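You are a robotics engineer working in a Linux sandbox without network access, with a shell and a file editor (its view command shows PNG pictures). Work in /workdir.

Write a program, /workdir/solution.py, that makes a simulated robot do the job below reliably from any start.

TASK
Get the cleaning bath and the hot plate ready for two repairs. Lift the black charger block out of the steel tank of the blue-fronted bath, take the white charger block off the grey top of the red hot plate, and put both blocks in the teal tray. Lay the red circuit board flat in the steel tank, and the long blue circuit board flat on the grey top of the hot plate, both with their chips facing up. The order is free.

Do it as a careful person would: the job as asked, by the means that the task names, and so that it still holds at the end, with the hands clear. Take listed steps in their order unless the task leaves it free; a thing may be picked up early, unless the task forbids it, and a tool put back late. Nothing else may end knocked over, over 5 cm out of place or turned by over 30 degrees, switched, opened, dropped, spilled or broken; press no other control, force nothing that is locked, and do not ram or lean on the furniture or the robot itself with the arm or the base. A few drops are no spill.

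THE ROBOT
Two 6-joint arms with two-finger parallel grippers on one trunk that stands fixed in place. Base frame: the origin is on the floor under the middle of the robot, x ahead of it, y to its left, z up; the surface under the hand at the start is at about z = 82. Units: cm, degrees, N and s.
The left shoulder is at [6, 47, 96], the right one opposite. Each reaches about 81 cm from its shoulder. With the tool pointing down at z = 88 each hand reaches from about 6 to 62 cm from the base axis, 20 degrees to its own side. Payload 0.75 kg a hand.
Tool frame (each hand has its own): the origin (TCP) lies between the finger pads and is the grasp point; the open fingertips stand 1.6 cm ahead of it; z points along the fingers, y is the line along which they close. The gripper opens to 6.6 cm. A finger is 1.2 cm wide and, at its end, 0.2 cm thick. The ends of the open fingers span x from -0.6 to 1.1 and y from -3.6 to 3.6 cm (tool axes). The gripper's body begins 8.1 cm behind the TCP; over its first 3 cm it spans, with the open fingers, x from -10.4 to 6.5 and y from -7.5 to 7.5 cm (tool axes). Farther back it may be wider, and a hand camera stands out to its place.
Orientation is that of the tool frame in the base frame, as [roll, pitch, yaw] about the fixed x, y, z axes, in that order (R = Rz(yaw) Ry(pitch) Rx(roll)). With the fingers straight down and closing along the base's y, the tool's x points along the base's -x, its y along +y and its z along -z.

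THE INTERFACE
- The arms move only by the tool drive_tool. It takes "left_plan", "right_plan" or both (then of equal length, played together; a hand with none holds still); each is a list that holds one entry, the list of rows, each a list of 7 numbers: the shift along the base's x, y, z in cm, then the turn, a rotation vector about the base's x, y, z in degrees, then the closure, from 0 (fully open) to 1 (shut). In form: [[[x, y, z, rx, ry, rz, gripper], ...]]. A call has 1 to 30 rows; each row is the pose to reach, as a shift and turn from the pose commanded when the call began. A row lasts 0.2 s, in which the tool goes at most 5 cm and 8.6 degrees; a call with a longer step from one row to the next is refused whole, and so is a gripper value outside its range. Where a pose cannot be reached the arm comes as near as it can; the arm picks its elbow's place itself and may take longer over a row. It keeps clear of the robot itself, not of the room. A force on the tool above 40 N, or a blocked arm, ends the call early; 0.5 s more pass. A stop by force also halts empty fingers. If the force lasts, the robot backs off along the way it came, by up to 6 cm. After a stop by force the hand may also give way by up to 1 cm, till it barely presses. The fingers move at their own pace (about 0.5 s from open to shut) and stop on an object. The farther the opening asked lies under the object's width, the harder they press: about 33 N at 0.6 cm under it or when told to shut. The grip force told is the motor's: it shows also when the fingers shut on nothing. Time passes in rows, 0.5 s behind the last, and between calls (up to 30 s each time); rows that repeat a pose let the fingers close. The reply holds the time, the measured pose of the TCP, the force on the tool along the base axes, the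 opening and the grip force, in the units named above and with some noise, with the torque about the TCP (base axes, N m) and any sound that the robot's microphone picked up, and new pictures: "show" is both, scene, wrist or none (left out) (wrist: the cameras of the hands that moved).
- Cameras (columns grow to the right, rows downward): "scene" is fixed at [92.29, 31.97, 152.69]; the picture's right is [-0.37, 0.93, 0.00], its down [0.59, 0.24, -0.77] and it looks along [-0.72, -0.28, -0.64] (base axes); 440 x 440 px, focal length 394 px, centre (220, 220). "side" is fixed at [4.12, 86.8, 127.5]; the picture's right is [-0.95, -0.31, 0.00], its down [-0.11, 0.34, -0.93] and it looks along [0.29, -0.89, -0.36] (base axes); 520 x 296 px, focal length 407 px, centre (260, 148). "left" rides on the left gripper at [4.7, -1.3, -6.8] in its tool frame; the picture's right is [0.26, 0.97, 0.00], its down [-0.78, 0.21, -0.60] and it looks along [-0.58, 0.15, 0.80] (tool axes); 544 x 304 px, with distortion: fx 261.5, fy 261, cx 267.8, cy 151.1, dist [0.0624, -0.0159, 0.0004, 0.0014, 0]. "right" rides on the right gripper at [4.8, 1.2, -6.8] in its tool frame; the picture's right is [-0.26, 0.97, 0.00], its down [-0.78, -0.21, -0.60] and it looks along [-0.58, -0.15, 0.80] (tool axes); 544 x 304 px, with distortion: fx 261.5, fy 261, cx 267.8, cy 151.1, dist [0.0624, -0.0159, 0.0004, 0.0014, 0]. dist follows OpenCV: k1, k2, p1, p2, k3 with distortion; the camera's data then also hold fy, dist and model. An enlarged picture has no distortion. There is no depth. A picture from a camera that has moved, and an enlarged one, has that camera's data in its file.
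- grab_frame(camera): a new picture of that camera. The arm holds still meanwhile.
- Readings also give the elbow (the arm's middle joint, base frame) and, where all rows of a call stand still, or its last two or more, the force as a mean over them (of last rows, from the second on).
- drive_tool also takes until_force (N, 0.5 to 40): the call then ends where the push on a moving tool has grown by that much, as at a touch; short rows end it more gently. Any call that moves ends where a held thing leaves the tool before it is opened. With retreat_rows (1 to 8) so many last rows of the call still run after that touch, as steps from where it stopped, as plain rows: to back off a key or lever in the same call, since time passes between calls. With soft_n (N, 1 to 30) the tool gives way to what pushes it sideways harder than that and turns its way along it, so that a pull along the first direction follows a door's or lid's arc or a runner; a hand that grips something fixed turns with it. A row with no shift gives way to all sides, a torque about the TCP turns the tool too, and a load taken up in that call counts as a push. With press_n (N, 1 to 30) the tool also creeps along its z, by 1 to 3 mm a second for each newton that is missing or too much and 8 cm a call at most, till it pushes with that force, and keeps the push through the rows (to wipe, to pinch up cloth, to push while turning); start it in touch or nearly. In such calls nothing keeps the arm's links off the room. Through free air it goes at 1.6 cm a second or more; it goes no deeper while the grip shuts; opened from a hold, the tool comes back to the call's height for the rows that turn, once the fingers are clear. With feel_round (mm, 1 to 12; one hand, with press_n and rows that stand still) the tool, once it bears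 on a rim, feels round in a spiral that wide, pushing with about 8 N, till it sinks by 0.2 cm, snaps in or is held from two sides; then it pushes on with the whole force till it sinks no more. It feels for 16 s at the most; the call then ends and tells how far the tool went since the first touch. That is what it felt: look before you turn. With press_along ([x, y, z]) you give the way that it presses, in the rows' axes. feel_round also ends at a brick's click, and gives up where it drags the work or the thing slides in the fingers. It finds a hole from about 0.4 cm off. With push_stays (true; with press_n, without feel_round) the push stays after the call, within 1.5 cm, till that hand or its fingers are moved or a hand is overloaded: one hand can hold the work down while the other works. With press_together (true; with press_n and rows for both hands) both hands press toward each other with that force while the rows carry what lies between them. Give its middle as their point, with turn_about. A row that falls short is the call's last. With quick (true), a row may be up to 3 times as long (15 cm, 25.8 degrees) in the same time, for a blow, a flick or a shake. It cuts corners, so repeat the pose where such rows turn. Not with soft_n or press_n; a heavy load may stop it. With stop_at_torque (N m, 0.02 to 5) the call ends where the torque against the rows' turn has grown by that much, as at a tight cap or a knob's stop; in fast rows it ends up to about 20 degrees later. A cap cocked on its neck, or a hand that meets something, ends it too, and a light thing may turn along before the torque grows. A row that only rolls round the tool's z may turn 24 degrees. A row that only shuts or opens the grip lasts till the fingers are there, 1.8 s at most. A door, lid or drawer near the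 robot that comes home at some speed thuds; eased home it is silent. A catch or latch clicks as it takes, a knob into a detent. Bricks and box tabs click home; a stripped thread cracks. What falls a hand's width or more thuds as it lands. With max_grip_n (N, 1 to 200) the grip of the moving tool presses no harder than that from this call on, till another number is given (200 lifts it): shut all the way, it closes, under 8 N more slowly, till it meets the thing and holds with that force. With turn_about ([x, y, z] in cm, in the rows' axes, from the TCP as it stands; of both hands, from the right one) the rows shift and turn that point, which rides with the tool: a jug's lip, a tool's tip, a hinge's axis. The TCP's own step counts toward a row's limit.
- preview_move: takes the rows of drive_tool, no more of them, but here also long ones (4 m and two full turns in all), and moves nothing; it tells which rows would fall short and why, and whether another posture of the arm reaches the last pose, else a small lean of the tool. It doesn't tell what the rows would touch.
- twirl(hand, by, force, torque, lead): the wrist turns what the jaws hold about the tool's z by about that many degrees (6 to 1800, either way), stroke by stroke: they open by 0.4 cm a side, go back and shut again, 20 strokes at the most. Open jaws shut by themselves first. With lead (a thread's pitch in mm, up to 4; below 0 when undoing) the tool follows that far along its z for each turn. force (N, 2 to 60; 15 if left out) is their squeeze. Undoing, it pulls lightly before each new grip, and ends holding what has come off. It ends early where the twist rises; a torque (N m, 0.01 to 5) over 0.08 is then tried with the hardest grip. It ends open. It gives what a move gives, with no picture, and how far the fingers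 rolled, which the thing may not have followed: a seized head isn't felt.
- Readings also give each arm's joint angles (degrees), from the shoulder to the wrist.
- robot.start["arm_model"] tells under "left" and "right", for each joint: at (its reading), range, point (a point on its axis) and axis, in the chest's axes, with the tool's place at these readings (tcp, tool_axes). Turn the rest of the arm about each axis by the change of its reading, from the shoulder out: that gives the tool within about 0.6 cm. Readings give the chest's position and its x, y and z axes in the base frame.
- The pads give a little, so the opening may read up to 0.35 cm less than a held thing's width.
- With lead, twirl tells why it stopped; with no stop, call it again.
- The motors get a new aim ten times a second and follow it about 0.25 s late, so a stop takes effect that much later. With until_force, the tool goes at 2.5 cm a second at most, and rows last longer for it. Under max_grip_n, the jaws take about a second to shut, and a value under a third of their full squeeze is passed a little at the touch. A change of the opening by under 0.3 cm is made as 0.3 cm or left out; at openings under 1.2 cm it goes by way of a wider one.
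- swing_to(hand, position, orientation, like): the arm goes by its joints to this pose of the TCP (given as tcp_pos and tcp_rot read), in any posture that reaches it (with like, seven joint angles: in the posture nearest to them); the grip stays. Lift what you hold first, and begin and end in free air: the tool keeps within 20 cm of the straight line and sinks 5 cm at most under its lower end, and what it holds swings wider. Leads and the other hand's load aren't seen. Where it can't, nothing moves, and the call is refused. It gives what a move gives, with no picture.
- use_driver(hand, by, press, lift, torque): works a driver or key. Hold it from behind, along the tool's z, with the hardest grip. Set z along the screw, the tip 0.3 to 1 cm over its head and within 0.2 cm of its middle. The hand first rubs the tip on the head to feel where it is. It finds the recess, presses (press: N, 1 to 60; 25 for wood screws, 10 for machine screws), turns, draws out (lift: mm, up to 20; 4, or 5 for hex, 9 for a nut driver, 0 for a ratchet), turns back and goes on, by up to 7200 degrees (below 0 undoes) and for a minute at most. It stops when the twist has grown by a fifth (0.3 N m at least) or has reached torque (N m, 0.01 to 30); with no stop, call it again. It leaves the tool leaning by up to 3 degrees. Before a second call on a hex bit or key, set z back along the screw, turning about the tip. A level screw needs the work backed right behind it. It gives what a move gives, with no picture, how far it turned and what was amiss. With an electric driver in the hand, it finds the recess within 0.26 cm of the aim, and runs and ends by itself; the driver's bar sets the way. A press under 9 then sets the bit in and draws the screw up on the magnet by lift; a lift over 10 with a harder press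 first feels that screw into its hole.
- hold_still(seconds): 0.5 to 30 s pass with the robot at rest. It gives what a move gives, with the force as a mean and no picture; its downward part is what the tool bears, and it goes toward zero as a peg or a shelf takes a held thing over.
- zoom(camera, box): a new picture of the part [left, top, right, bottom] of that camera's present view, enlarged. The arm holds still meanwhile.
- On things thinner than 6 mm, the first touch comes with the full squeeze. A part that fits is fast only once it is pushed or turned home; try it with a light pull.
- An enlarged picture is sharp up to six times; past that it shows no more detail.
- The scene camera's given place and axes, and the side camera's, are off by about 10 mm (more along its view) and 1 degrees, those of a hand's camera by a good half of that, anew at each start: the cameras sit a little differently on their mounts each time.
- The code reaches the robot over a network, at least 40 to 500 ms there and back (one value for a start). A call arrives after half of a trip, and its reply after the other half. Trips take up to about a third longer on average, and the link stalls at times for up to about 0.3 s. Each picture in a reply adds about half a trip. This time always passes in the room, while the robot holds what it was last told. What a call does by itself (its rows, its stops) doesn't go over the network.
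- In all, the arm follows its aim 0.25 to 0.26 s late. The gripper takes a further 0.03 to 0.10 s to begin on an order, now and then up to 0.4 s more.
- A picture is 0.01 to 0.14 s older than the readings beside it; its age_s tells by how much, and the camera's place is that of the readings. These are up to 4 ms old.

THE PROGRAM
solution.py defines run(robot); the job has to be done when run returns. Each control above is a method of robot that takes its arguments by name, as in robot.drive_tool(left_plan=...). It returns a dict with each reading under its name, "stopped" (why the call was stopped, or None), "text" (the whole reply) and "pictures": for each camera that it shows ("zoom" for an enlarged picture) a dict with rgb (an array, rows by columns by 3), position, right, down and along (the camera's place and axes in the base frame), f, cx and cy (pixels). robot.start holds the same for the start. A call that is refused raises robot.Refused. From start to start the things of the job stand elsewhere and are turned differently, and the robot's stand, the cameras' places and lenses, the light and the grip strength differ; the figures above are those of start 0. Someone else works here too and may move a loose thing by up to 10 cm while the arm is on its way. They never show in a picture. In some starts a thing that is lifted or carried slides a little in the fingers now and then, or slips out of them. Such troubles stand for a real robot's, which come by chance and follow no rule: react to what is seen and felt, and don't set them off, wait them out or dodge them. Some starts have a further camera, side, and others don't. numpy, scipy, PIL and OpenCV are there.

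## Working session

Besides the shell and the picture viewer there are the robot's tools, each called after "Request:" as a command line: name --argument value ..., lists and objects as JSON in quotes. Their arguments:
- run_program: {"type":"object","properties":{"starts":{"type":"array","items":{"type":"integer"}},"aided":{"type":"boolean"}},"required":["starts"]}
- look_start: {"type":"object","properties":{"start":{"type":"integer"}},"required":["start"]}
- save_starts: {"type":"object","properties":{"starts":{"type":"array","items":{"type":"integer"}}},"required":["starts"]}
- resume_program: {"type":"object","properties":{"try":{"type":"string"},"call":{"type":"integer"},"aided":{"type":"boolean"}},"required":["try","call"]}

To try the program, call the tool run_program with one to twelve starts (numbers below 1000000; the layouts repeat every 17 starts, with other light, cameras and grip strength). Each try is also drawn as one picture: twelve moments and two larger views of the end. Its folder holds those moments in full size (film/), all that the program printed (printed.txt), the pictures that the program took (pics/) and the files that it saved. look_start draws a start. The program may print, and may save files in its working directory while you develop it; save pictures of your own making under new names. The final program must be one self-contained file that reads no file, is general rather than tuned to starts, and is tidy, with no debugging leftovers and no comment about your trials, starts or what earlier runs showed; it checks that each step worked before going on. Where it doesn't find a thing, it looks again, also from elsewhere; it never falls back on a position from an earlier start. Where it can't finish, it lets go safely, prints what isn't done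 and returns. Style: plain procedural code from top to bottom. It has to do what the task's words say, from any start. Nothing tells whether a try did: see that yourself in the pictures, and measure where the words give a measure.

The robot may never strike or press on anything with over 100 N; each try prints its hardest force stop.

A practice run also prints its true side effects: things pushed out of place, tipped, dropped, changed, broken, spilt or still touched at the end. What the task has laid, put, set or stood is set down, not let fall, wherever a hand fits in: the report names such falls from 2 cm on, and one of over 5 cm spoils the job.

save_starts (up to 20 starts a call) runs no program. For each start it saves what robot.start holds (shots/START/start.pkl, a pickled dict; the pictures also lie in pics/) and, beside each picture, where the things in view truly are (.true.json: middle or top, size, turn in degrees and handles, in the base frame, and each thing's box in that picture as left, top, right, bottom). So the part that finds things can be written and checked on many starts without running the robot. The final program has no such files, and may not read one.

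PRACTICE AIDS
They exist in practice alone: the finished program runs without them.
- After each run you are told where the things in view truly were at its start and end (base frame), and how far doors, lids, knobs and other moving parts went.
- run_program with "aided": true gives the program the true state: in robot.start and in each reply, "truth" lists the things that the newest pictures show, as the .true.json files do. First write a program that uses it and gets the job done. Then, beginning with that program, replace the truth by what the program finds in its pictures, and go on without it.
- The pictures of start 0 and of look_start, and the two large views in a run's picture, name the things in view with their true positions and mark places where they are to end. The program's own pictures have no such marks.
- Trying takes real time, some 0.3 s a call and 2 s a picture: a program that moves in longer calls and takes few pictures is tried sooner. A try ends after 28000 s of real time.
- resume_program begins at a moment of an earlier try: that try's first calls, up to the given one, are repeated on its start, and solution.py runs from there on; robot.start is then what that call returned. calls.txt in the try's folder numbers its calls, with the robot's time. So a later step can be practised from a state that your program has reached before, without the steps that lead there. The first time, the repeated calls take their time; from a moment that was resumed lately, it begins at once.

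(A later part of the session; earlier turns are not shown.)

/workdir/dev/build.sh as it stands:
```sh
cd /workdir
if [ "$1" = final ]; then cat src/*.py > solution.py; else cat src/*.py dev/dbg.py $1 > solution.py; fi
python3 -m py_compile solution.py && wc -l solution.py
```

```bash
cd /workdir && cat src/e_plan.py | tail -n +261; cat dev/dbg.py
```

```text
        if (0.25 * distance > best[0] or abs(end[0][0] - np.mean(WORK_AREA)) > max(np.ptp(WORK_AREA) / 2, abs(thing.pose[0][0] - np.mean(WORK_AREA)))
                or np.any(ground(things, placed(end, thing.points)) != level)
                or any(clearance(placed(thing.pose, thing.points) + part * shift, blocks) < room for part in (0.25, 0.5, 0.75, 1))):
            continue
        cost = 0.25 * distance + min((entry[0] for entry in grips(hand, things, thing, end)), default=np.inf)
        for yaw, lean in product(range(0, 360, 30) if cost < best[0] else (), (0, 10, 20, 30)):
            press = thing.pose[0] + thing.size[2] * UP, hand_axes(yaw, lean)
            total = cost + 0.02 * lean + max(strain(hand, at, clearance(placed(at, shut), blocks))
                                             for at in (press, (press[0] + shift, press[1])))
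            best = min(best, (total, press, shift), key=lambda entry: entry[0])
    return best


# ---------------------------------------------------------------- handling the things

def come_to(hand, things, thing, grip, opening):
    """Bring the fingertips to just above their place on a thing; False if it seems to have moved meanwhile."""
    def over(height):
        place, axes = joined(raised(thing.pose, thing.rise), grip)
        return place + axes[:, 2] / axes[2, 2] * (height + thing.size[2] - grip[0][2]), axes

    found_again = any(np.linalg.norm(thing.pose[0] - spot) < 1.5 for spot in thing.doubted)
    travel(hand, things, over(7))
    for height in (4.5, 2.2):
        descend(hand, over(height))
        if not confirm(hand, things, thing) and not found_again:
            thing.doubted.append(thing.pose[0])
            return False
    set_opening(hand, opening)
    for height in (1.2, 0.4):
        descend(hand, over(height))
    return True


def back_off(hand):
    move(hand, [raised(hand.wish, 6)], 1.5)
    set_opening(hand, OPEN)


def holds(hand):
    return abs(gap(hand) - hand.load.size[1] + 0.12) < 0.35


def slide(hand, things, thing, press, shift):
    """Slide a thing along with the shut fingertips on its middle."""
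    if come_to(hand, things, thing, relative(thing.pose, press), 0.0):
        touch_down(hand, [0.9, 0.5, 0.5, 0.5], 0.9)
        drive(hand, way(hand, hand.aim, (hand.aim[0] + shift + unit(shift), hand.aim[1]), 0.4))
        hand.wish, thing.pose = (hand.wish[0] + shift, hand.wish[1]), (thing.pose[0] + shift, thing.pose[1])
        thing.slides += 1
        back_off(hand)


def squeeze(hand, thing):
    """Shut the fingers slowly on a thing; if they stick on the ground, the hand eases off until they slide."""
    opening = thing.size[1] - 1.0
    try:
        drive(hand, [hand.aim] * 7, [*np.linspace(hand.opening, opening, 6)[1:], opening, opening])
    except Trouble:
        set_opening(hand, opening)
    for _ in range(5):
        if gap(hand) > thing.size[1] + 0.05:
            drive(hand, [raised(hand.aim, 0.15)] * 2)
    if not holds(hand):
        raise Trouble(f"the fingers missed the {thing.name}")


def take(hand, things, thing):
    """Grip a thing, or else make it easier to grip; hand.load tells which."""
    choices = grips(hand, things, thing, thing.pose)
    cost = choices[0][0] if choices else np.inf
    if cost > 4 + 2 * thing.slides:
        sliding, press, shift = best_slide(hand, things, thing)
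        if sliding + 1 < cost:
            return slide(hand, things, thing, press, shift)
    if not choices:
        raise Hopeless(f"the {hand.name} hand has no way to take the {thing.name}")
    _, grip, opening = best_grip(hand, things, thing, choices)
    if not come_to(hand, things, thing, grip, opening):
        return
    if not is_board(thing):
        descend(hand, raised(joined(thing.pose, grip), thing.rise + 0.9))
    touch_down(hand, [1.1, 0.5, 0.5, 0.5], 0.4 if is_board(thing) else -0.2)
    hand.load, hand.grip, thing.laid = thing, grip, False
    squeeze(hand, thing)
    hand.grip = np.array([local(thing.pose, hand_pose(hand)[0])[0], *grip[0][1:]]), grip[1]
    if is_board(thing) and not in_goal(thing):
        take_deeper(hand, things, thing)


def take_deeper(hand, things, thing):
    """Lean a board, held by the very fingertips, on the tray's rim and grip it again well inside the fingers."""
    pose = best_prop(hand, things, thing)
    if pose is None:
        return
    if thing.pose[0][2] == BENCH:
        pose = raised(pose, hand.wish[0][2] - BENCH)
    at = joined(pose, hand.grip)
    try:
        move(hand, [raised(hand.wish, 0.6), *route(hand, things, raised(at, 1.2), 1.0)])
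        steer(hand, raised(at, 0.3))
    except Trouble:
        if holds(hand) or np.linalg.norm(hand.wish[0] - at[0]) > 2.5:
            raise
    set_opening(hand, thing.size[1] + 1.1)
    hand.grip = np.zeros(3), hand.grip[1]
    steer(hand, raised(joined(pose, hand.grip), -0.6))
    touch_down(hand, [1.1, 0.5, 0.5], -0.2)
    squeeze(hand, thing)


def carry(hand, things, pose):
    """Take the load in one sweep to a pose and lower it until it bears; tells how far above the pose that is."""
    at = joined(pose, hand.grip)
    low, steps = (0.9, [0.9, 0.6, 0.6, 0.6]) if is_board(hand.load) else (4.6, [1.1] + [0.7] * 8)
    if np.linalg.norm(at[0] - hand.wish[0]) < 1.5:
        path = [raised(at, low + 2), raised(at, low + 2.5)]
    else:
        path = route(hand, things, raised(at, low + 3.5), 3.4 if is_board(hand.load) else 5.2) + [raised(at, low + 3.5), raised(at, low + 1.7)]
    move(hand, [raised(hand.wish, 0.6), raised(hand.wish, 1.8), *path, raised(at, low + 0.6), raised(at, low)])
    hand.load.laid = is_board(hand.load)
    touch_down(hand, steps, 0.1)
    return hand.wish[0][2] - at[0][2]


def put(hand, things, thing):
    """Set the load down in its goal and let go.

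    A charger that bears early is tried in a second place; if it is the same there, it has slid low in the fingers.
    """
    for _ in range(2):
        pose = thing.pose if in_goal(thing) else best_place(hand, things, thing, hand.grip)[1]
        if pose is None:
            raise Trouble(f"the {hand.name} hand has no way to put the {thing.name} in the {thing.goal.name}")
        if carry(hand, things, pose) < 2.0 + thing.goal.rise:
            break
        if is_board(thing):
            raise Trouble(f"the {thing.name} met something on its way down")
        thing.blocked.append(pose[0])
    thing.laid = True
    let_go(hand, things)


def let_go(hand, things):
    thing, hand.load = hand.load, None
    place, axes = joined(hand_pose(hand), inverse(hand.grip))
    thing.pose = np.r_[place[:2], ground(things, place)], spin(heading(axes))
    set_opening(hand, thing.size[1] + 1.0)
    back_off(hand)


def free_hand(hand, things):
    """After a trouble: put back what the fingers still hold, open them and draw back."""
    if hand.load and holds(hand):
        carry(hand, things, hand.load.pose)
    if hand.load:
        let_go(hand, things)
    elif hand.opening < OPEN:
        back_off(hand)


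def in_goal(thing):
    return np.all(within(thing.goal, placed(thing.pose, thing.points), -0.3))


def deliver(hand, things, thing, guess):
    """Work on a thing until the camera shows it in its goal, where the hand has set it down; tells whether it does."""
    for _ in range(12):
        try:
            free_hand(hand, things)
            if thing.goal is things.tray or not thing.laid:
                locate(hand, things, things.tray, np.array([43.0, 4.0, BENCH]))
            locate(hand, things, thing, guess)
            if is_board(thing) and not thing.upright:
                raise Hopeless("it lies with its chips down")
            if thing.laid and in_goal(thing):
                return True
            take(hand, things, thing)
            if hand.load:
                put(hand, things, thing)
        except Trouble as trouble:
            print(f"{thing.name}: {trouble}")
            if isinstance(trouble, Hopeless):
                break
    return False


# ---------------------------------------------------------------- the job

def get_ready(hand, things):
    """Set the hand's camera right and find the appliance on its side; None if that fails from three sets of views."""
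    for skew in (0, -25, 20):
        try:
            views = survey(hand, things, skew)
            calibrate(hand, things, views)
            return find_appliance(hand, things, views)
        except Trouble as trouble:
            print(trouble)


def withdraw(hand, things):
    """Let go safely and take the hand out of the other's way."""
    for _ in range(3):
        try:
            free_hand(hand, things)
            return park(hand, things)
        except Trouble as trouble:
            print(trouble)


def run(robot):
    things = make_things()
    left, right = make_hand(robot, "left"), make_hand(robot, "right")
    jobs, done = [], {thing.name: False for thing in vars(things).values() if thing.goal}
    for hand, other in ((left, right), (right, left)):
        withdraw(other, things)
        appliance = get_ready(hand, things)
        if appliance:
            jobs.insert(0, (hand, appliance, *((things.black, things.red) if appliance is things.bath else (things.white, things.blue))))

    # The first round does the work; the second sees that all has stayed put, and mends what has not.
    for hand, appliance, charger, board in jobs * 2:
        done[charger.name] = deliver(hand, things, charger, appliance.pose[0])
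        if not (charger.pose and within(appliance, charger.pose[0])):
            done[board.name] = deliver(hand, things, board, np.array([33.0, 10.0 * hand.side, BENCH]))
        withdraw(hand, things)

    for thing in vars(things).values():
        if thing.goal:
            print(f"{'Done' if done[thing.name] else 'NOT DONE'}: the {thing.name} is to lie in or on the {thing.goal.name}.")


# ================================================================ DEBUG
import pickle, traceback, time
np.set_printoptions(precision=2, suppress=True, linewidth=200)
D = SimpleNamespace(views=[], finds=[], truth=None, clock=0, calls=0, log=[])
class Spy:
    def __init__(s, r):
        s.r, s.start, s.Refused = r, r.start, r.Refused; D.truth = r.start.get('truth'); D.truth0 = D.truth
    def __getattr__(s, n):
        def f(**kw):
            r = getattr(s.r, n)(**kw); D.calls += 1
            if r.get('truth'): D.truth = r['truth']
            D.clock = r.get('clock', D.clock)
            if n == 'drive_tool':
                D.log.append((D.calls, {k: v for k, v in r.items() if k not in ('pictures', 'truth')}, kw))
                if r['stopped'] or 'short' in r['text'] or 'sound' in r['text'].lower() or 'heard' in r['text'].lower():
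                    say('!! TEXT', [l for l in r['text'].split('\n') if not l.startswith(('left_', 'right_', 'chest', 'clock', 'stops so')) and 'joints allow' not in l]); D.summary.append('!' + (r['stopped'] or ('-' * 30 + ('short' if 'short' in r['text'] else 'heard')))[30:60])
            return r
        return f
def say(*a): print(f'[{D.calls:3d} {D.clock:5.0f}]', *a)
def ps(p): return 'None' if p is None else f'({p[0][0]:.1f},{p[0][1]:.1f},{p[0][2]:.1f}|{heading(p[1]):.0f})'
def wrapf(name, after=None, before=None):
    f = globals()[name]
    def g(*a, **k):
        if before: before(*a)
        t = time.process_time(); r = f(*a, **k); D.dt = time.process_time() - t
        if after: after(r, *a)
        return r
    globals()[name] = g
wrapf('slide', lambda *a: D.summary.append('slid'))
def _look(v, hand):
    v.index, v.hand, v.truth, v.call, v.load = len(D.views), hand.name, D.truth, D.calls, hand.load and hand.load.name; D.views.append(v)
def _find(r, views, things, thing, centre, reach, yaws=None):
    D.finds.append(dict(views=[(v.index, v.pose) for v in views], thing=thing.name, centre=centre, reach=reach, r=r, poses={k: t.pose for k, t in vars(things).items()}))
    say(f'  find {thing.name} v{[v.index for v in views]} r{reach} {r.score:.2f}/{r.share:.2f}', ps(r.pose), f'rise {r.rise:.1f} {D.dt:.1f}s')
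def _steer(r, hand, pose, *a):
    n = hand.name; say('    steer', ps(pose), 'err', difference(hand_pose(hand), pose), 'F', hand.reply[n + '_force'])
wrapf('look', _look); wrapf('find', _find); wrapf('steer', _steer)
wrapf('set_opening', lambda r, h, o: say('    opening', round(o, 1), 'gap', gap(h), h.reply[h.name + '_finger_force'], ps(hand_pose(h))))
wrapf('travel', lambda r, h, t, e: say('    travel', h.name, ps(e), '->', ps(h.wish), 'err', difference(hand_pose(h), h.wish), 'gap', gap(h)))
wrapf('find_mount', lambda r, h, v: say('mount', r, difference(h.mount, h.given_mount)))
wrapf('fit_flaws', lambda r, h, s: say('  flaws', len(s), round(r, 1), h.flaws))
wrapf('best_grip', lambda r, *a: say(f'grip {r[0]:.1f}', r[1] and (r[1][0], heading(r[1][1]).round(), np.degrees(np.arcsin((spin(-heading(r[1][1])) @ r[1][1])[0, 2])).round()), r[2], f'{D.dt:.1f}s'))
wrapf('best_slide', lambda r, *a: say(f'slide {r[0]:.1f}', ps(r[1]), r[2], f'{D.dt:.1f}s'))
wrapf('confirm', lambda r, h, ts, t: r or (say('NOT CONFIRMED', t.name), D.summary.append('moved? ' + t.name)))
wrapf('touch_down', lambda r, h, d, p: say('    touched at', ps(hand_pose(h)), 'F', h.reply[h.name + '_force']), lambda h, d, p: say('    touch from', ps(hand_pose(h)), 'err', difference(hand_pose(h), h.wish), 'F', h.reply[h.name + '_force']))
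wrapf('carry', lambda r, h, ts, p: say('    carried', round(r, 2)))
wrapf('squeeze', lambda r, h, o: say('    squeezed', gap(h), h.reply[h.name + '_finger_force'], ps(hand_pose(h)), 'F', h.reply[h.name + '_force']))
wrapf('let_go', lambda r, h, t: say('let go'))
wrapf('put', None, lambda h, ts, t: say('put', t.name, 'grip', h.grip[0], 'cost', round(best_place(h, ts, t, h.grip)[0], 1)))
wrapf('deliver', lambda r, h, ts, t, g: (say('DELIVERED' if r else 'FAILED', t.name, ps(t.pose)), D.summary.append(f"{t.name}:{'ok' if r else 'FAILED'}")))
D.summary = []
wrapf('best_prop', lambda r, h, ts, t: say('prop', ps(r), r and ps(joined(r, h.grip)), 'from', ps(h.wish)))
def _deep(r, h, ts, t):
    if 'PEEK' in globals(): look(h); say('DEEP', ps(hand_pose(h)), [(x['centre'], x['tilt']) for x in D.truth if x['name'] == 'logic board' and x['tilt'] > 3])
wrapf('take_deeper', _deep)
_run = run
def run(robot):
    try: _run(Spy(robot))
    except Exception: print(traceback.format_exc()); D.summary.append('CRASH')
    for v in D.views: v.rgb = v.rgb.astype('u1'); v.clear = v.clear.astype('u1')
    pickle.dump(dict(views=D.views, finds=D.finds, truth=D.truth0, log=D.log), open('views.pkl', 'wb'))
    print(' ' * 1500, D.summary, D.calls, 'calls', len(D.views), 'pictures')
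```

```bash
cd /workdir && sed -i "s/' ' \* 1500/' ' * 2400/" dev/dbg.py && sh dev/build.sh final && grep -n -i "debug\|truth\|start [0-9]" solution.py | head
```

```text
1128 solution.py
```

Request:
run_program --starts '[112,113,114,115,116,117,118,119,120,121,122,123]' --aided false

```text
start 112: the program ran to its end; ended at 520 s after 282 calls; force stops 0; side effects: none; picture: runs/015_start112/film.png
truly, at the start (base frame, cm): wall charger middle [36.6, 33.1, 92.5], turned -92.0 degrees; job tray middle [41.0, 5.0, 83.2], turned 0.0 degrees; wall charger middle [41.3, -30.8, 92.5], turned -84.0 degrees; logic board middle [29.1, 4.5, 82.2], turned -25.0 degrees; ultrasonic bath tank top [36.7, 33.1, 91.2], turned -90.0 degrees; logic board middle [33.9, -16.2, 82.2], turned 93.0 degrees; preheater plate top [39.0, -29.0, 91.2], turned -90.0 degrees; ultrasonic bath stop button middle [27.8, 25.4, 87.0], slid to -0.0 (shut 0.0, open 0.3); ultrasonic bath middle [36.7, 33.1, 89.3], turned -90.0 degrees; preheater heat dial middle [29.0, -29.3, 85.6], turned to 0.0 degrees (shut 0.0, open 240.0); ultrasonic bath time dial middle [27.0, 34.0, 86.5], turned to 120.0 degrees (shut 0.0, open 240.0); mended lead left half middle [52.1, 12.3, 82.4]; preheater middle [39.0, -29.0, 86.6], turned -90.0 degrees; mended lead left plug middle [52.0, 18.6, 82.6], turned -88.0 degrees; sleeved splice middle [52.5, 5.5, 82.6], turned -88.0 degrees; preheater power switch middle [29.6, -35.5, 86.0], turned to -12.0 degrees (shut -12.0, open 12.0)
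truly, at the end (base frame, cm): wall charger middle [41.4, 9.2, 83.7], turned -118.0 degrees; job tray middle [41.6, 4.5, 83.2], turned 2.0 degrees; wall charger middle [42.0, 1.2, 83.7], turned -38.0 degrees; logic board middle [36.8, 32.6, 91.4], turned 92.0 degrees; ultrasonic bath tank top [36.7, 33.1, 91.2], turned -90.0 degrees; logic board middle [37.5, -29.0, 91.4], turned 70.0 degrees; preheater plate top [39.0, -29.0, 91.2], turned -90.0 degrees; preheater power switch middle [29.6, -35.5, 86.0], turned to -12.0 degrees (shut -12.0, open 12.0); ultrasonic bath middle [36.7, 33.1, 89.3], turned -90.0 degrees; preheater heat dial middle [29.0, -29.3, 85.6], turned to 0.0 degrees (shut 0.0, open 240.0); preheater middle [39.0, -29.0, 86.6], turned -90.0 degrees; ultrasonic bath cord middle [43.9, 43.1, 83.4]; ultrasonic bath plug middle [43.6, 52.1, 84.2], turned -88.0 degrees; preheater cord middle [51.1, -33.8, 83.7]; screwdriver middle [50.7, -37.2, 82.6], turned 0.0 degrees; preheater plug middle [56.1, -39.0, 84.3], turned -90.0 degrees
truly, parts that move: ultrasonic bath stop button slides from 0 (shut) to 3 (open) mm: -0 at the start, -0 to -0 on the way, -0 at the end; preheater heat dial turns from 0 (shut) to 240 (open) degrees: 0 at the start, 0 to 0 on the way, 0 at the end; ultrasonic bath time dial turns from 0 (shut) to 240 (open) degrees: 120 at the start, 120 to 120 on the way, 120 at the end; preheater power switch turns from -12 (shut) to 12 (open) degrees: -12 at the start, -12 to -12 on the way, -12 at the end; ultrasonic bath start button slides from 0 (shut) to 3 (open) mm: -0 at the start, -0 to -0 on the way, -0 at the end; board holder screw knob turns from 0 (shut) to 630 (open) degrees: 0 at the start, 0 to 0 on the way, 0 at the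 end; board holder jaw slides from 0 (shut) to 14 (open) mm: 0 at the start, 0 to 0 on the way, 0 at the end
Done: the black charger is to lie in or on the tray.
Done: the white charger is to lie in or on the tray.
Done: the red board is to lie in or on the bath.
Done: the blue board is to lie in or on the hot plate.

start 113: the program ran to its end; ended at 398 s after 245 calls; force stops 0; side effects: none; picture: runs/015_start113/film.png
truly, at the start (base frame, cm): wall charger middle [36.6, 33.1, 92.5], turned -92.0 degrees; job tray middle [43.3, 6.3, 83.4], turned 179.0 degrees; wall charger middle [44.3, -31.2, 92.5], turned 165.0 degrees; logic board middle [28.2, 8.6, 82.2], turned -13.0 degrees; ultrasonic bath tank top [36.7, 33.1, 91.2], turned -90.0 degrees; logic board middle [29.6, -8.0, 82.2], turned -42.0 degrees; preheater plate top [39.0, -29.0, 91.2], turned -90.0 degrees; preheater middle [39.0, -29.0, 86.6], turned -90.0 degrees; preheater heat dial middle [29.0, -29.3, 85.6], turned to 0.0 degrees (shut 0.0, open 240.0); ultrasonic bath stop button middle [27.8, 25.4, 87.0], slid to -0.0 (shut 0.0, open 0.3); ultrasonic bath start button middle [27.8, 29.0, 87.0], slid to -0.0 (shut 0.0, open 0.3); tweezers middle [52.0, -18.0, 82.4], turned -80.0 degrees; preheater power switch middle [29.6, -35.5, 86.0], turned to -12.0 degrees (shut -12.0, open 12.0); mended lead right plug middle [53.0, -7.6, 82.6], turned -88.0 degrees; ultrasonic bath middle [36.7, 33.1, 89.3], turned -90.0 degrees; mended lead right half middle [52.9, -1.3, 82.4]
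truly, at the end (base frame, cm): wall charger middle [42.5, 11.0, 83.8], turned -139.0 degrees; job tray middle [43.3, 6.2, 83.4], turned 179.0 degrees; wall charger middle [42.6, 1.7, 83.8], turned -179.0 degrees; logic board middle [37.6, 33.1, 91.4], turned 92.0 degrees; ultrasonic bath tank top [36.7, 33.1, 91.2], turned -90.0 degrees; logic board middle [38.4, -29.2, 91.4], turned -71.0 degrees; preheater plate top [39.0, -29.0, 91.2], turned -90.0 degrees; ultrasonic bath time dial middle [27.0, 34.0, 86.5], turned to 120.0 degrees (shut 0.0, open 240.0); preheater power switch middle [29.6, -35.5, 86.0], turned to -12.0 degrees (shut -12.0, open 12.0); ultrasonic bath middle [36.7, 33.1, 89.3], turned -90.0 degrees; preheater heat dial middle [29.0, -29.3, 85.6], turned to 0.0 degrees (shut 0.0, open 240.0); preheater middle [39.0, -29.0, 86.6], turned -90.0 degrees; ultrasonic bath cord middle [43.8, 43.0, 83.1]; ultrasonic bath plug middle [43.0, 52.0, 84.1], turned -87.0 degrees; preheater cord middle [51.1, -33.8, 83.7]; screwdriver middle [50.7, -37.2, 82.6], turned 0.0 degrees
truly, parts that move: preheater heat dial turns from 0 (shut) to 240 (open) degrees: 0 at the start, 0 to 0 on the way, 0 at the end; ultrasonic bath stop button slides from 0 (shut) to 3 (open) mm: -0 at the start, -0 to -0 on the way, -0 at the end; ultrasonic bath start button slides from 0 (shut) to 3 (open) mm: -0 at the start, -0 to -0 on the way, -0 at the end; preheater power switch turns from -12 (shut) to 12 (open) degrees: -12 at the start, -12 to -12 on the way, -12 at the end; ultrasonic bath time dial turns from 0 (shut) to 240 (open) degrees: 120 at the start, 120 to 120 on the way, 120 at the end; board holder screw knob turns from 0 (shut) to 630 (open) degrees: 0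 at the start, 0 to 0 on the way, 0 at the end; board holder jaw slides from 0 (shut) to 14 (open) mm: 0 at the start, 0 to 0 on the way, 0 at the end
Done: the black charger is to lie in or on the tray.
Done: the white charger is to lie in or on the tray.
Done: the red board is to lie in or on the bath.
Done: the blue board is to lie in or on the hot plate.

start 114: the program ran to its end; ended at 421 s after 259 calls; force stops 0; side effects: none; picture: runs/015_start114/film.png
truly, at the start (base frame, cm): wall charger middle [36.6, 33.1, 92.5], turned -92.0 degrees; job tray middle [42.2, 10.5, 83.4], turned -5.0 degrees; wall charger middle [39.5, -25.6, 92.5], turned 155.0 degrees; logic board middle [26.0, 2.6, 82.2], turned 3.0 degrees; ultrasonic bath tank top [36.7, 33.1, 91.2], turned -90.0 degrees; logic board middle [27.1, -12.5, 82.2], turned 100.0 degrees; preheater plate top [39.0, -29.0, 91.2], turned -90.0 degrees; preheater middle [39.0, -29.0, 86.6], turned -90.0 degrees; preheater heat dial middle [29.0, -29.3, 85.6], turned to 0.0 degrees (shut 0.0, open 240.0); ultrasonic bath stop button middle [27.8, 25.4, 87.0], slid to -0.0 (shut 0.0, open 0.3); ultrasonic bath start button middle [27.8, 29.0, 87.0], slid to -0.0 (shut 0.0, open 0.3); preheater power switch middle [29.6, -35.5, 86.0], turned to -12.0 degrees (shut -12.0, open 12.0); tweezers middle [52.0, -18.0, 82.4], turned -80.0 degrees; mended lead right plug middle [53.0, -7.6, 82.6], turned -88.0 degrees; mended lead right half middle [52.9, -1.3, 82.4]; ultrasonic bath middle [36.7, 33.1, 89.3], turned -90.0 degrees
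truly, at the end (base frame, cm): wall charger middle [42.4, 15.3, 83.8], turned -143.0 degrees; job tray middle [42.2, 10.4, 83.4], turned -4.0 degrees; wall charger middle [41.5, 6.7, 83.8], turned 176.0 degrees; logic board middle [35.5, 33.5, 91.4], turned 91.0 degrees; ultrasonic bath tank top [36.7, 33.1, 91.2], turned -90.0 degrees; logic board middle [37.0, -28.0, 91.4], turned 78.0 degrees; preheater plate top [39.0, -29.0, 91.2], turned -90.0 degrees; ultrasonic bath time dial middle [27.0, 34.0, 86.5], turned to 120.0 degrees (shut 0.0, open 240.0); ultrasonic bath start button middle [27.8, 29.0, 87.0], slid to -0.0 (shut 0.0, open 0.3); preheater power switch middle [29.6, -35.5, 86.0], turned to -12.0 degrees (shut -12.0, open 12.0); ultrasonic bath stop button middle [27.8, 25.4, 87.0], slid to -0.0 (shut 0.0, open 0.3); ultrasonic bath middle [36.7, 33.1, 89.3], turned -90.0 degrees; preheater heat dial middle [29.0, -29.3, 85.6], turned to 0.0 degrees (shut 0.0, open 240.0); preheater middle [39.0, -29.0, 86.6], turned -90.0 degrees; ultrasonic bath cord middle [43.7, 43.0, 83.0]; ultrasonic bath plug middle [42.8, 52.2, 84.0], turned -86.0 degrees
truly, parts that move: preheater heat dial turns from 0 (shut) to 240 (open) degrees: 0 at the start, 0 to 0 on the way, 0 at the end; ultrasonic bath stop button slides from 0 (shut) to 3 (open) mm: -0 at the start, -0 to -0 on the way, -0 at the end; ultrasonic bath start button slides from 0 (shut) to 3 (open) mm: -0 at the start, -0 to -0 on the way, -0 at the end; preheater power switch turns from -12 (shut) to 12 (open) degrees: -12 at the start, -12 to -12 on the way, -12 at the end; ultrasonic bath time dial turns from 0 (shut) to 240 (open) degrees: 120 at the start, 120 to 120 on the way, 120 at the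 end; board holder screw knob turns from 0 (shut) to 630 (open) degrees: 0 at the start, 0 to 0 on the way, 0 at the end; board holder jaw slides from 0 (shut) to 14 (open) mm: 0 at the start, 0 to 0 on the way, 0 at the end
Done: the black charger is to lie in or on the tray.
Done: the white charger is to lie in or on the tray.
Done: the red board is to lie in or on the bath.
Done: the blue board is to lie in or on the hot plate.

start 115: the program ran to its end; ended at 380 s after 250 calls; force stops 1, the hardest at 40 N; side effects: none; picture: runs/015_start115/film.png
truly, at the start (base frame, cm): wall charger middle [36.6, 33.1, 92.5], turned -92.0 degrees; job tray middle [41.0, 5.0, 83.2], turned 0.0 degrees; wall charger middle [35.1, -24.8, 92.5], turned 114.0 degrees; logic board middle [27.3, 11.6, 82.2], turned 71.0 degrees; ultrasonic bath tank top [36.7, 33.1, 91.2], turned -90.0 degrees; logic board middle [38.8, -13.1, 82.2], turned 47.0 degrees; preheater plate top [39.0, -29.0, 91.2], turned -90.0 degrees; ultrasonic bath middle [36.7, 33.1, 89.3], turned -90.0 degrees; mended lead left plug middle [52.0, 18.6, 82.6], turned -88.0 degrees; mended lead left half middle [52.1, 12.3, 82.4]; ultrasonic bath cord middle [43.9, 43.1, 83.3]; preheater heat dial middle [29.0, -29.3, 85.6], turned to 0.0 degrees (shut 0.0, open 240.0); sleeved splice middle [52.5, 5.5, 82.6], turned -88.0 degrees; preheater middle [39.0, -29.0, 86.6], turned -90.0 degrees; logic board middle [57.0, 36.0, 82.4], turned -95.0 degrees; mended lead right half middle [52.9, -1.3, 82.4]
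truly, at the end (base frame, cm): wall charger middle [40.9, 9.2, 83.7], turned -129.0 degrees; job tray middle [41.3, 4.6, 83.2], turned 0.0 degrees; wall charger middle [40.8, 0.6, 83.7], turned 141.0 degrees; logic board middle [36.1, 32.9, 91.4], turned 91.0 degrees; ultrasonic bath tank top [36.7, 33.1, 91.2], turned -90.0 degrees; logic board middle [39.3, -29.4, 91.4], turned 32.0 degrees; preheater plate top [39.0, -29.0, 91.2], turned -90.0 degrees; ultrasonic bath middle [36.7, 33.1, 89.3], turned -90.0 degrees; preheater power switch middle [29.6, -35.5, 86.0], turned to -12.0 degrees (shut -12.0, open 12.0); preheater heat dial middle [29.0, -29.3, 85.6], turned to 0.0 degrees (shut 0.0, open 240.0); preheater middle [39.0, -29.0, 86.6], turned -90.0 degrees; ultrasonic bath cord middle [43.8, 43.0, 83.1]; ultrasonic bath plug middle [43.1, 52.0, 84.1], turned -87.0 degrees; preheater cord middle [51.1, -33.8, 83.7]; screwdriver middle [50.7, -37.2, 82.6], turned 0.0 degrees; preheater plug middle [56.1, -39.0, 84.3], turned -90.0 degrees
truly, parts that move: preheater heat dial turns from 0 (shut) to 240 (open) degrees: 0 at the start, 0 to 0 on the way, 0 at the end; preheater power switch turns from -12 (shut) to 12 (open) degrees: -12 at the start, -12 to -12 on the way, -12 at the end; ultrasonic bath time dial turns from 0 (shut) to 240 (open) degrees: 120 at the start, 120 to 120 on the way, 120 at the end; ultrasonic bath start button slides from 0 (shut) to 3 (open) mm: -0 at the start, -0 to -0 on the way, -0 at the end; ultrasonic bath stop button slides from 0 (shut) to 3 (open) mm: -0 at the start, -0 to -0 on the way, -0 at the end; board holder screw knob turns from 0 (shut) to 630 (open) degrees: 0 at the start, 0 to 0 on the way, 0 at the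 end; board holder jaw slides from 0 (shut) to 14 (open) mm: 0 at the start, 0 to 0 on the way, 0 at the end
Done: the black charger is to lie in or on the tray.
Done: the white charger is to lie in or on the tray.
Done: the red board is to lie in or on the bath.
Done: the blue board is to lie in or on the hot plate.

start 116: the program ran to its end; ended at 401 s after 244 calls; force stops 0; side effects: none; picture: runs/015_start116/film.png
truly, at the start (base frame, cm): wall charger middle [41.6, 33.1, 92.5], turned -92.0 degrees; job tray middle [46.0, 5.0, 83.2], turned 0.0 degrees; wall charger middle [45.8, -32.5, 92.5], turned 24.0 degrees; logic board middle [34.1, 6.8, 82.2], turned -156.0 degrees; ultrasonic bath tank top [41.7, 33.0, 91.2], turned -90.0 degrees; logic board middle [43.0, -11.4, 82.2], turned 53.0 degrees; preheater plate top [44.0, -29.0, 91.2], turned -90.0 degrees; ultrasonic bath stop button middle [32.8, 25.4, 87.0], slid to -0.0 (shut 0.0, open 0.3); ultrasonic bath start button middle [32.8, 29.0, 87.0], slid to -0.0 (shut 0.0, open 0.3); ultrasonic bath middle [41.8, 33.0, 89.3], turned -90.0 degrees; ultrasonic bath time dial middle [32.0, 34.0, 86.5], turned to 120.0 degrees (shut 0.0, open 240.0); preheater heat dial middle [33.9, -29.3, 85.6], turned to 0.0 degrees (shut 0.0, open 240.0); preheater middle [44.0, -29.0, 86.6], turned -90.0 degrees; mended lead left plug middle [57.0, 18.6, 82.6], turned -88.0 degrees; preheater power switch middle [34.6, -35.5, 86.0], turned to -12.0 degrees (shut -12.0, open 12.0); mended lead left half middle [57.1, 12.3, 82.4]
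truly, at the end (base frame, cm): wall charger middle [45.8, 10.3, 83.7], turned -138.0 degrees; job tray middle [46.7, 5.7, 83.2], turned 0.0 degrees; wall charger middle [46.5, 1.1, 83.7], turned -1.0 degrees; logic board middle [40.8, 32.2, 91.4], turned -90.0 degrees; ultrasonic bath tank top [41.7, 33.1, 91.2], turned -90.0 degrees; logic board middle [44.4, -29.7, 91.4], turned 29.0 degrees; preheater plate top [44.0, -29.0, 91.2], turned -90.0 degrees; ultrasonic bath time dial middle [32.0, 34.0, 86.5], turned to 120.0 degrees (shut 0.0, open 240.0); ultrasonic bath start button middle [32.8, 29.0, 87.0], slid to -0.0 (shut 0.0, open 0.3); ultrasonic bath stop button middle [32.8, 25.4, 87.0], slid to -0.0 (shut 0.0, open 0.3); preheater power switch middle [34.6, -35.5, 86.0], turned to -12.0 degrees (shut -12.0, open 12.0); ultrasonic bath middle [41.8, 33.1, 89.3], turned -90.0 degrees; preheater heat dial middle [34.0, -29.3, 85.6], turned to 0.0 degrees (shut 0.0, open 240.0); preheater middle [44.0, -29.0, 86.6], turned -90.0 degrees; ultrasonic bath cord middle [48.9, 43.1, 83.3]; ultrasonic bath plug middle [48.5, 52.1, 84.2], turned -88.0 degrees
truly, parts that move: ultrasonic bath stop button slides from 0 (shut) to 3 (open) mm: -0 at the start, -0 to -0 on the way, -0 at the end; ultrasonic bath start button slides from 0 (shut) to 3 (open) mm: -0 at the start, -0 to -0 on the way, -0 at the end; ultrasonic bath time dial turns from 0 (shut) to 240 (open) degrees: 120 at the start, 120 to 120 on the way, 120 at the end; preheater heat dial turns from 0 (shut) to 240 (open) degrees: 0 at the start, 0 to 0 on the way, 0 at the end; preheater power switch turns from -12 (shut) to 12 (open) degrees: -12 at the start, -12 to -12 on the way, -12 at the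 end; board holder screw knob turns from 0 (shut) to 630 (open) degrees: 0 at the start, 0 to 0 on the way, 0 at the end
Done: the black charger is to lie in or on the tray.
Done: the white charger is to lie in or on the tray.
Done: the red board is to lie in or on the bath.
Done: the blue board is to lie in or on the hot plate.

start 117: the program ran to its end; ended at 457 s after 293 calls; force stops 0; side effects: none; picture: runs/015_start117/film.png
truly, at the start (base frame, cm): wall charger middle [36.6, 28.1, 92.5], turned -92.0 degrees; job tray middle [41.0, 0.0, 83.2], turned 0.0 degrees; wall charger middle [33.8, -31.0, 92.5], turned -65.0 degrees; logic board middle [26.9, 10.3, 82.2], turned -123.0 degrees; ultrasonic bath tank top [36.7, 28.1, 91.2], turned -90.0 degrees; logic board middle [35.1, -21.6, 82.2], turned 88.0 degrees; preheater plate top [39.0, -34.0, 91.2], turned -90.0 degrees; ultrasonic bath stop button middle [27.8, 20.4, 87.0], slid to -0.0 (shut 0.0, open 0.3); ultrasonic bath start button middle [27.8, 24.0, 87.0], slid to -0.0 (shut 0.0, open 0.3); preheater middle [39.0, -34.0, 86.6], turned -90.0 degrees; preheater heat dial middle [29.0, -34.3, 85.6], turned to 0.0 degrees (shut 0.0, open 240.0); ultrasonic bath middle [36.7, 28.1, 89.3], turned -90.0 degrees; ultrasonic bath time dial middle [27.0, 29.0, 86.5], turned to 120.0 degrees (shut 0.0, open 240.0); mended lead right plug middle [53.0, -12.6, 82.6], turned -88.0 degrees; tweezers middle [52.0, -23.0, 82.4], turned -80.0 degrees; mended lead right half middle [52.9, -6.3, 82.4]
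truly, at the end (base frame, cm): wall charger middle [40.4, 5.4, 83.7], turned -129.0 degrees; job tray middle [41.1, 0.4, 83.2], turned 0.0 degrees; wall charger middle [41.2, -3.7, 83.7], turned -41.0 degrees; logic board middle [35.8, 28.0, 91.4], turned -90.0 degrees; ultrasonic bath tank top [36.7, 28.1, 91.2], turned -90.0 degrees; logic board middle [38.2, -33.7, 91.4], turned 60.0 degrees; preheater plate top [39.0, -34.0, 91.2], turned -90.0 degrees; preheater power switch middle [29.6, -40.5, 86.0], turned to -12.0 degrees (shut -12.0, open 12.0); ultrasonic bath time dial middle [27.0, 29.0, 86.5], turned to 120.0 degrees (shut 0.0, open 240.0); preheater heat dial middle [29.0, -34.3, 85.6], turned to 0.0 degrees (shut 0.0, open 240.0); ultrasonic bath middle [36.7, 28.1, 89.3], turned -90.0 degrees; preheater middle [39.0, -34.0, 86.6], turned -90.0 degrees; ultrasonic bath plug middle [42.8, 47.2, 84.1], turned -86.0 degrees; ultrasonic bath cord middle [43.7, 38.0, 83.0]; preheater cord middle [51.1, -38.8, 83.7]; screwdriver middle [50.7, -42.2, 82.6], turned 0.0 degrees
truly, parts that move: ultrasonic bath stop button slides from 0 (shut) to 3 (open) mm: -0 at the start, -0 to -0 on the way, -0 at the end; ultrasonic bath start button slides from 0 (shut) to 3 (open) mm: -0 at the start, -0 to -0 on the way, -0 at the end; preheater heat dial turns from 0 (shut) to 240 (open) degrees: 0 at the start, 0 to 0 on the way, 0 at the end; ultrasonic bath time dial turns from 0 (shut) to 240 (open) degrees: 120 at the start, 120 to 120 on the way, 120 at the end; preheater power switch turns from -12 (shut) to 12 (open) degrees: -12 at the start, -12 to -12 on the way, -12 at the end; board holder screw knob turns from 0 (shut) to 630 (open) degrees: 0 at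 the start, 0 to 0 on the way, 0 at the end; board holder jaw slides from 0 (shut) to 14 (open) mm: 0 at the start, 0 to 0 on the way, 0 at the end
Done: the black charger is to lie in or on the tray.
Done: the white charger is to lie in or on the tray.
Done: the red board is to lie in or on the bath.
Done: the blue board is to lie in or on the hot plate.

start 118: the program ran to its end; ended at 491 s after 254 calls; force stops 1, the hardest at 40 N; side effects: none; picture: runs/015_start118/film.png
truly, at the start (base frame, cm): wall charger middle [41.6, 33.1, 92.5], turned -92.0 degrees; job tray middle [46.0, 5.0, 83.2], turned 0.0 degrees; wall charger middle [47.7, -32.0, 92.5], turned 108.0 degrees; logic board middle [31.1, 13.4, 82.2], turned -11.0 degrees; ultrasonic bath tank top [41.7, 33.0, 91.2], turned -90.0 degrees; logic board middle [35.7, -13.5, 82.2], turned -20.0 degrees; preheater plate top [44.0, -29.0, 91.2], turned -90.0 degrees; ultrasonic bath stop button middle [32.8, 25.4, 87.0], slid to -0.0 (shut 0.0, open 0.3); ultrasonic bath start button middle [32.8, 29.0, 87.0], slid to -0.0 (shut 0.0, open 0.3); preheater heat dial middle [33.9, -29.3, 85.6], turned to 0.0 degrees (shut 0.0, open 240.0); ultrasonic bath time dial middle [32.0, 34.0, 86.5], turned to 120.0 degrees (shut 0.0, open 240.0); ultrasonic bath middle [41.8, 33.0, 89.3], turned -90.0 degrees; preheater middle [44.0, -29.0, 86.6], turned -90.0 degrees; preheater power switch middle [34.6, -35.5, 86.0], turned to -12.0 degrees (shut -12.0, open 12.0); mended lead right plug middle [58.0, -7.6, 82.6], turned -88.0 degrees; tweezers middle [57.0, -18.0, 82.4], turned -80.0 degrees
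truly, at the end (base frame, cm): wall charger middle [45.6, 9.6, 83.7], turned -121.0 degrees; job tray middle [45.8, 4.5, 83.2], turned 0.0 degrees; wall charger middle [47.1, 2.0, 83.7], turned 129.0 degrees; logic board middle [42.6, 33.3, 91.4], turned 91.0 degrees; ultrasonic bath tank top [41.7, 33.1, 91.2], turned -90.0 degrees; logic board middle [44.3, -29.8, 91.4], turned -49.0 degrees; preheater plate top [44.0, -29.0, 91.2], turned -90.0 degrees; ultrasonic bath time dial middle [32.0, 34.0, 86.5], turned to 120.0 degrees (shut 0.0, open 240.0); preheater power switch middle [34.6, -35.5, 86.0], turned to -12.0 degrees (shut -12.0, open 12.0); preheater heat dial middle [33.9, -29.3, 85.6], turned to 0.0 degrees (shut 0.0, open 240.0); ultrasonic bath middle [41.7, 33.1, 89.3], turned -90.0 degrees; preheater middle [44.0, -29.0, 86.6], turned -90.0 degrees; ultrasonic bath cord middle [48.8, 43.0, 83.0]; ultrasonic bath plug middle [47.9, 52.2, 84.1], turned -86.0 degrees; preheater cord middle [56.1, -33.8, 83.7]; screwdriver middle [55.7, -37.2, 82.6], turned 0.0 degrees
truly, parts that move: ultrasonic bath stop button slides from 0 (shut) to 3 (open) mm: -0 at the start, -0 to -0 on the way, -0 at the end; ultrasonic bath start button slides from 0 (shut) to 3 (open) mm: -0 at the start, -0 to -0 on the way, -0 at the end; preheater heat dial turns from 0 (shut) to 240 (open) degrees: 0 at the start, 0 to 0 on the way, 0 at the end; ultrasonic bath time dial turns from 0 (shut) to 240 (open) degrees: 120 at the start, 120 to 120 on the way, 120 at the end; preheater power switch turns from -12 (shut) to 12 (open) degrees: -12 at the start, -12 to -12 on the way, -12 at the end; board holder screw knob turns from 0 (shut) to 630 (open) degrees: 0 at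 the start, 0 to 0 on the way, 0 at the end; board holder jaw slides from 0 (shut) to 14 (open) mm: 0 at the start, 0 to 0 on the way, 0 at the end
Done: the black charger is to lie in or on the tray.
Done: the white charger is to lie in or on the tray.
Done: the red board is to lie in or on the bath.
Done: the blue board is to lie in or on the hot plate.

start 119: the program ran to its end; ended at 509 s after 262 calls; force stops 0; side effects: none; picture: runs/015_start119/film.png
truly, at the start (base frame, cm): wall charger middle [36.6, 38.1, 92.5], turned -92.0 degrees; job tray middle [42.0, 10.5, 83.4], turned 1.0 degrees; wall charger middle [42.3, -25.5, 92.5], turned -34.0 degrees; logic board middle [31.4, 6.2, 82.2], turned 177.0 degrees; ultrasonic bath tank top [36.7, 38.0, 91.2], turned -90.0 degrees; logic board middle [30.5, -7.5, 82.2], turned 76.0 degrees; preheater plate top [39.0, -24.0, 91.2], turned -90.0 degrees; preheater middle [39.0, -24.0, 86.6], turned -90.0 degrees; preheater heat dial middle [28.9, -24.3, 85.6], turned to 0.0 degrees (shut 0.0, open 240.0); ultrasonic bath stop button middle [27.8, 30.4, 87.0], slid to -0.0 (shut 0.0, open 0.3); ultrasonic bath start button middle [27.8, 34.0, 87.0], slid to -0.0 (shut 0.0, open 0.3); preheater power switch middle [29.6, -30.5, 86.0], turned to -12.0 degrees (shut -12.0, open 12.0); tweezers middle [52.0, -13.0, 82.4], turned -80.0 degrees; ultrasonic bath middle [36.8, 38.0, 89.3], turned -90.0 degrees; mended lead right plug middle [53.0, -2.6, 82.6], turned -88.0 degrees; ultrasonic bath time dial middle [27.0, 39.0, 86.5], turned to 120.0 degrees (shut 0.0, open 240.0)
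truly, at the end (base frame, cm): wall charger middle [41.0, 14.7, 83.8], turned -134.0 degrees; job tray middle [41.5, 10.1, 83.4], turned 5.0 degrees; wall charger middle [41.6, 4.5, 83.8], turned 6.0 degrees; logic board middle [37.5, 38.7, 91.4], turned -88.0 degrees; ultrasonic bath tank top [36.7, 38.1, 91.2], turned -90.0 degrees; logic board middle [40.2, -24.4, 91.4], turned 49.0 degrees; preheater plate top [39.0, -24.0, 91.2], turned -90.0 degrees; ultrasonic bath start button middle [27.8, 34.0, 87.0], slid to -0.0 (shut 0.0, open 0.3); ultrasonic bath time dial middle [27.0, 39.0, 86.5], turned to 120.0 degrees (shut 0.0, open 240.0); ultrasonic bath stop button middle [27.8, 30.4, 87.0], slid to -0.0 (shut 0.0, open 0.3); ultrasonic bath middle [36.8, 38.1, 89.3], turned -90.0 degrees; preheater power switch middle [29.6, -30.5, 86.0], turned to -12.0 degrees (shut -12.0, open 12.0); preheater heat dial middle [29.0, -24.3, 85.6], turned to 0.0 degrees (shut 0.0, open 240.0); preheater middle [39.0, -24.0, 86.6], turned -90.0 degrees; ultrasonic bath cord middle [43.8, 48.0, 83.2]; ultrasonic bath plug middle [43.2, 57.0, 84.1], turned -88.0 degrees
truly, parts that move: preheater heat dial turns from 0 (shut) to 240 (open) degrees: 0 at the start, 0 to 0 on the way, 0 at the end; ultrasonic bath stop button slides from 0 (shut) to 3 (open) mm: -0 at the start, -0 to -0 on the way, -0 at the end; ultrasonic bath start button slides from 0 (shut) to 3 (open) mm: -0 at the start, -0 to -0 on the way, -0 at the end; preheater power switch turns from -12 (shut) to 12 (open) degrees: -12 at the start, -12 to -12 on the way, -12 at the end; ultrasonic bath time dial turns from 0 (shut) to 240 (open) degrees: 120 at the start, 120 to 120 on the way, 120 at the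 end; board holder screw knob turns from 0 (shut) to 630 (open) degrees: 0 at the start, 0 to 0 on the way, 0 at the end
Done: the black charger is to lie in or on the tray.
Done: the white charger is to lie in or on the tray.
Done: the red board is to lie in or on the bath.
Done: the blue board is to lie in or on the hot plate.

start 120: the program ran to its end; ended at 426 s after 256 calls; force stops 0; side effects: none; picture: runs/015_start120/film.png
truly, at the start (base frame, cm): wall charger middle [41.6, 33.1, 92.5], turned -92.0 degrees; job tray middle [46.0, 5.0, 83.2], turned 0.0 degrees; wall charger middle [38.5, -31.2, 92.5], turned -146.0 degrees; logic board middle [32.4, 6.8, 82.2], turned 145.0 degrees; ultrasonic bath tank top [41.7, 33.1, 91.2], turned -90.0 degrees; logic board middle [32.0, -12.8, 82.2], turned 161.0 degrees; preheater plate top [44.0, -29.0, 91.2], turned -90.0 degrees; ultrasonic bath stop button middle [32.8, 25.4, 87.0], slid to -0.0 (shut 0.0, open 0.3); ultrasonic bath start button middle [32.8, 29.0, 87.0], slid to -0.0 (shut 0.0, open 0.3); preheater heat dial middle [34.0, -29.3, 85.6], turned to 0.0 degrees (shut 0.0, open 240.0); preheater middle [44.0, -29.0, 86.6], turned -90.0 degrees; ultrasonic bath time dial middle [32.0, 34.0, 86.5], turned to 120.0 degrees (shut 0.0, open 240.0); ultrasonic bath middle [41.7, 33.1, 89.3], turned -90.0 degrees; preheater power switch middle [34.6, -35.5, 86.0], turned to -12.0 degrees (shut -12.0, open 12.0); tweezers middle [57.0, -18.0, 82.4], turned -80.0 degrees; mended lead right plug middle [58.0, -7.6, 82.6], turned -88.0 degrees
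truly, at the end (base frame, cm): wall charger middle [45.8, 9.5, 83.7], turned -139.0 degrees; job tray middle [46.2, 4.7, 83.2], turned 1.0 degrees; wall charger middle [46.4, -0.8, 83.7], turned -176.0 degrees; logic board middle [42.5, 33.0, 91.4], turned -88.0 degrees; ultrasonic bath tank top [41.7, 33.1, 91.2], turned -90.0 degrees; logic board middle [44.1, -29.6, 91.4], turned 130.0 degrees; preheater plate top [44.0, -29.0, 91.2], turned -90.0 degrees; ultrasonic bath time dial middle [32.0, 34.0, 86.5], turned to 120.0 degrees (shut 0.0, open 240.0); preheater power switch middle [34.6, -35.5, 86.0], turned to -12.0 degrees (shut -12.0, open 12.0); preheater heat dial middle [34.0, -29.3, 85.6], turned to 0.0 degrees (shut 0.0, open 240.0); ultrasonic bath middle [41.7, 33.1, 89.3], turned -90.0 degrees; preheater middle [44.0, -29.0, 86.6], turned -90.0 degrees; ultrasonic bath cord middle [48.8, 43.0, 83.0]; ultrasonic bath plug middle [47.9, 52.1, 84.0], turned -86.0 degrees; preheater cord middle [56.1, -33.8, 83.7]; screwdriver middle [55.7, -37.2, 82.6], turned 0.0 degrees
truly, parts that move: ultrasonic bath stop button slides from 0 (shut) to 3 (open) mm: -0 at the start, -0 to -0 on the way, -0 at the end; ultrasonic bath start button slides from 0 (shut) to 3 (open) mm: -0 at the start, -0 to -0 on the way, -0 at the end; preheater heat dial turns from 0 (shut) to 240 (open) degrees: 0 at the start, 0 to 0 on the way, 0 at the end; ultrasonic bath time dial turns from 0 (shut) to 240 (open) degrees: 120 at the start, 120 to 120 on the way, 120 at the end; preheater power switch turns from -12 (shut) to 12 (open) degrees: -12 at the start, -12 to -12 on the way, -12 at the end; board holder screw knob turns from 0 (shut) to 630 (open) degrees: 0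 at the start, 0 to 0 on the way, 0 at the end; board holder jaw slides from 0 (shut) to 14 (open) mm: 0 at the start, 0 to 0 on the way, 0 at the end
Done: the black charger is to lie in or on the tray.
Done: the white charger is to lie in or on the tray.
Done: the red board is to lie in or on the bath.
Done: the blue board is to lie in or on the hot plate.

start 121: the program ran to its end; ended at 391 s after 245 calls; force stops 0; side effects: none; picture: runs/015_start121/film.png
truly, at the start (base frame, cm): wall charger middle [36.6, 33.1, 92.5], turned -92.0 degrees; job tray middle [41.0, 5.0, 83.2], turned 0.0 degrees; wall charger middle [38.5, -31.1, 92.5], turned -33.0 degrees; logic board middle [28.0, 7.5, 82.2], turned 18.0 degrees; ultrasonic bath tank top [36.7, 33.1, 91.2], turned -90.0 degrees; logic board middle [27.2, -8.3, 82.2], turned -26.0 degrees; preheater plate top [39.0, -29.0, 91.2], turned -90.0 degrees; ultrasonic bath stop button middle [27.8, 25.4, 87.0], slid to -0.0 (shut 0.0, open 0.3); ultrasonic bath start button middle [27.8, 29.0, 87.0], slid to -0.0 (shut 0.0, open 0.3); ultrasonic bath middle [36.7, 33.1, 89.3], turned -90.0 degrees; ultrasonic bath time dial middle [27.0, 34.0, 86.5], turned to 120.0 degrees (shut 0.0, open 240.0); preheater heat dial middle [29.0, -29.3, 85.6], turned to 0.0 degrees (shut 0.0, open 240.0); mended lead left plug middle [52.0, 18.6, 82.6], turned -88.0 degrees; mended lead left half middle [52.1, 12.3, 82.4]; preheater middle [39.0, -29.0, 86.6], turned -90.0 degrees; sleeved splice middle [52.5, 5.5, 82.6], turned -88.0 degrees
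truly, at the end (base frame, cm): wall charger middle [40.4, 9.8, 83.7], turned -138.0 degrees; job tray middle [41.2, 4.7, 83.2], turned 0.0 degrees; wall charger middle [41.5, 0.6, 83.7], turned 1.0 degrees; logic board middle [35.6, 33.1, 91.4], turned 91.0 degrees; ultrasonic bath tank top [36.7, 33.1, 91.2], turned -90.0 degrees; logic board middle [38.4, -30.2, 91.4], turned -59.0 degrees; preheater plate top [39.0, -29.0, 91.2], turned -90.0 degrees; ultrasonic bath time dial middle [27.0, 34.0, 86.5], turned to 120.0 degrees (shut 0.0, open 240.0); preheater power switch middle [29.6, -35.5, 86.0], turned to -12.0 degrees (shut -12.0, open 12.0); preheater heat dial middle [29.0, -29.3, 85.6], turned to 0.0 degrees (shut 0.0, open 240.0); ultrasonic bath stop button middle [27.8, 25.4, 87.0], slid to -0.0 (shut 0.0, open 0.3); ultrasonic bath middle [36.7, 33.1, 89.3], turned -90.0 degrees; preheater middle [39.0, -29.0, 86.6], turned -90.0 degrees; ultrasonic bath cord middle [43.8, 43.0, 83.0]; ultrasonic bath plug middle [42.8, 52.2, 84.1], turned -86.0 degrees; preheater cord middle [51.1, -33.8, 83.7]
truly, parts that move: ultrasonic bath stop button slides from 0 (shut) to 3 (open) mm: -0 at the start, -0 to -0 on the way, -0 at the end; ultrasonic bath start button slides from 0 (shut) to 3 (open) mm: -0 at the start, -0 to -0 on the way, -0 at the end; ultrasonic bath time dial turns from 0 (shut) to 240 (open) degrees: 120 at the start, 120 to 120 on the way, 120 at the end; preheater heat dial turns from 0 (shut) to 240 (open) degrees: 0 at the start, 0 to 0 on the way, 0 at the end; preheater power switch turns from -12 (shut) to 12 (open) degrees: -12 at the start, -12 to -12 on the way, -12 at the end; board holder screw knob turns from 0 (shut)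 to 630 (open) degrees: 0 at the start, 0 to 0 on the way, 0 at the end; board holder jaw slides from 0 (shut) to 14 (open) mm: 0 at the start, 0 to 0 on the way, 0 at the end
Done: the black charger is to lie in or on the tray.
Done: the white charger is to lie in or on the tray.
Done: the red board is to lie in or on the bath.
Done: the blue board is to lie in or on the hot plate.

start 122: the program ran to its end; ended at 456 s after 254 calls; force stops 0; side effects: none; picture: runs/015_start122/film.png
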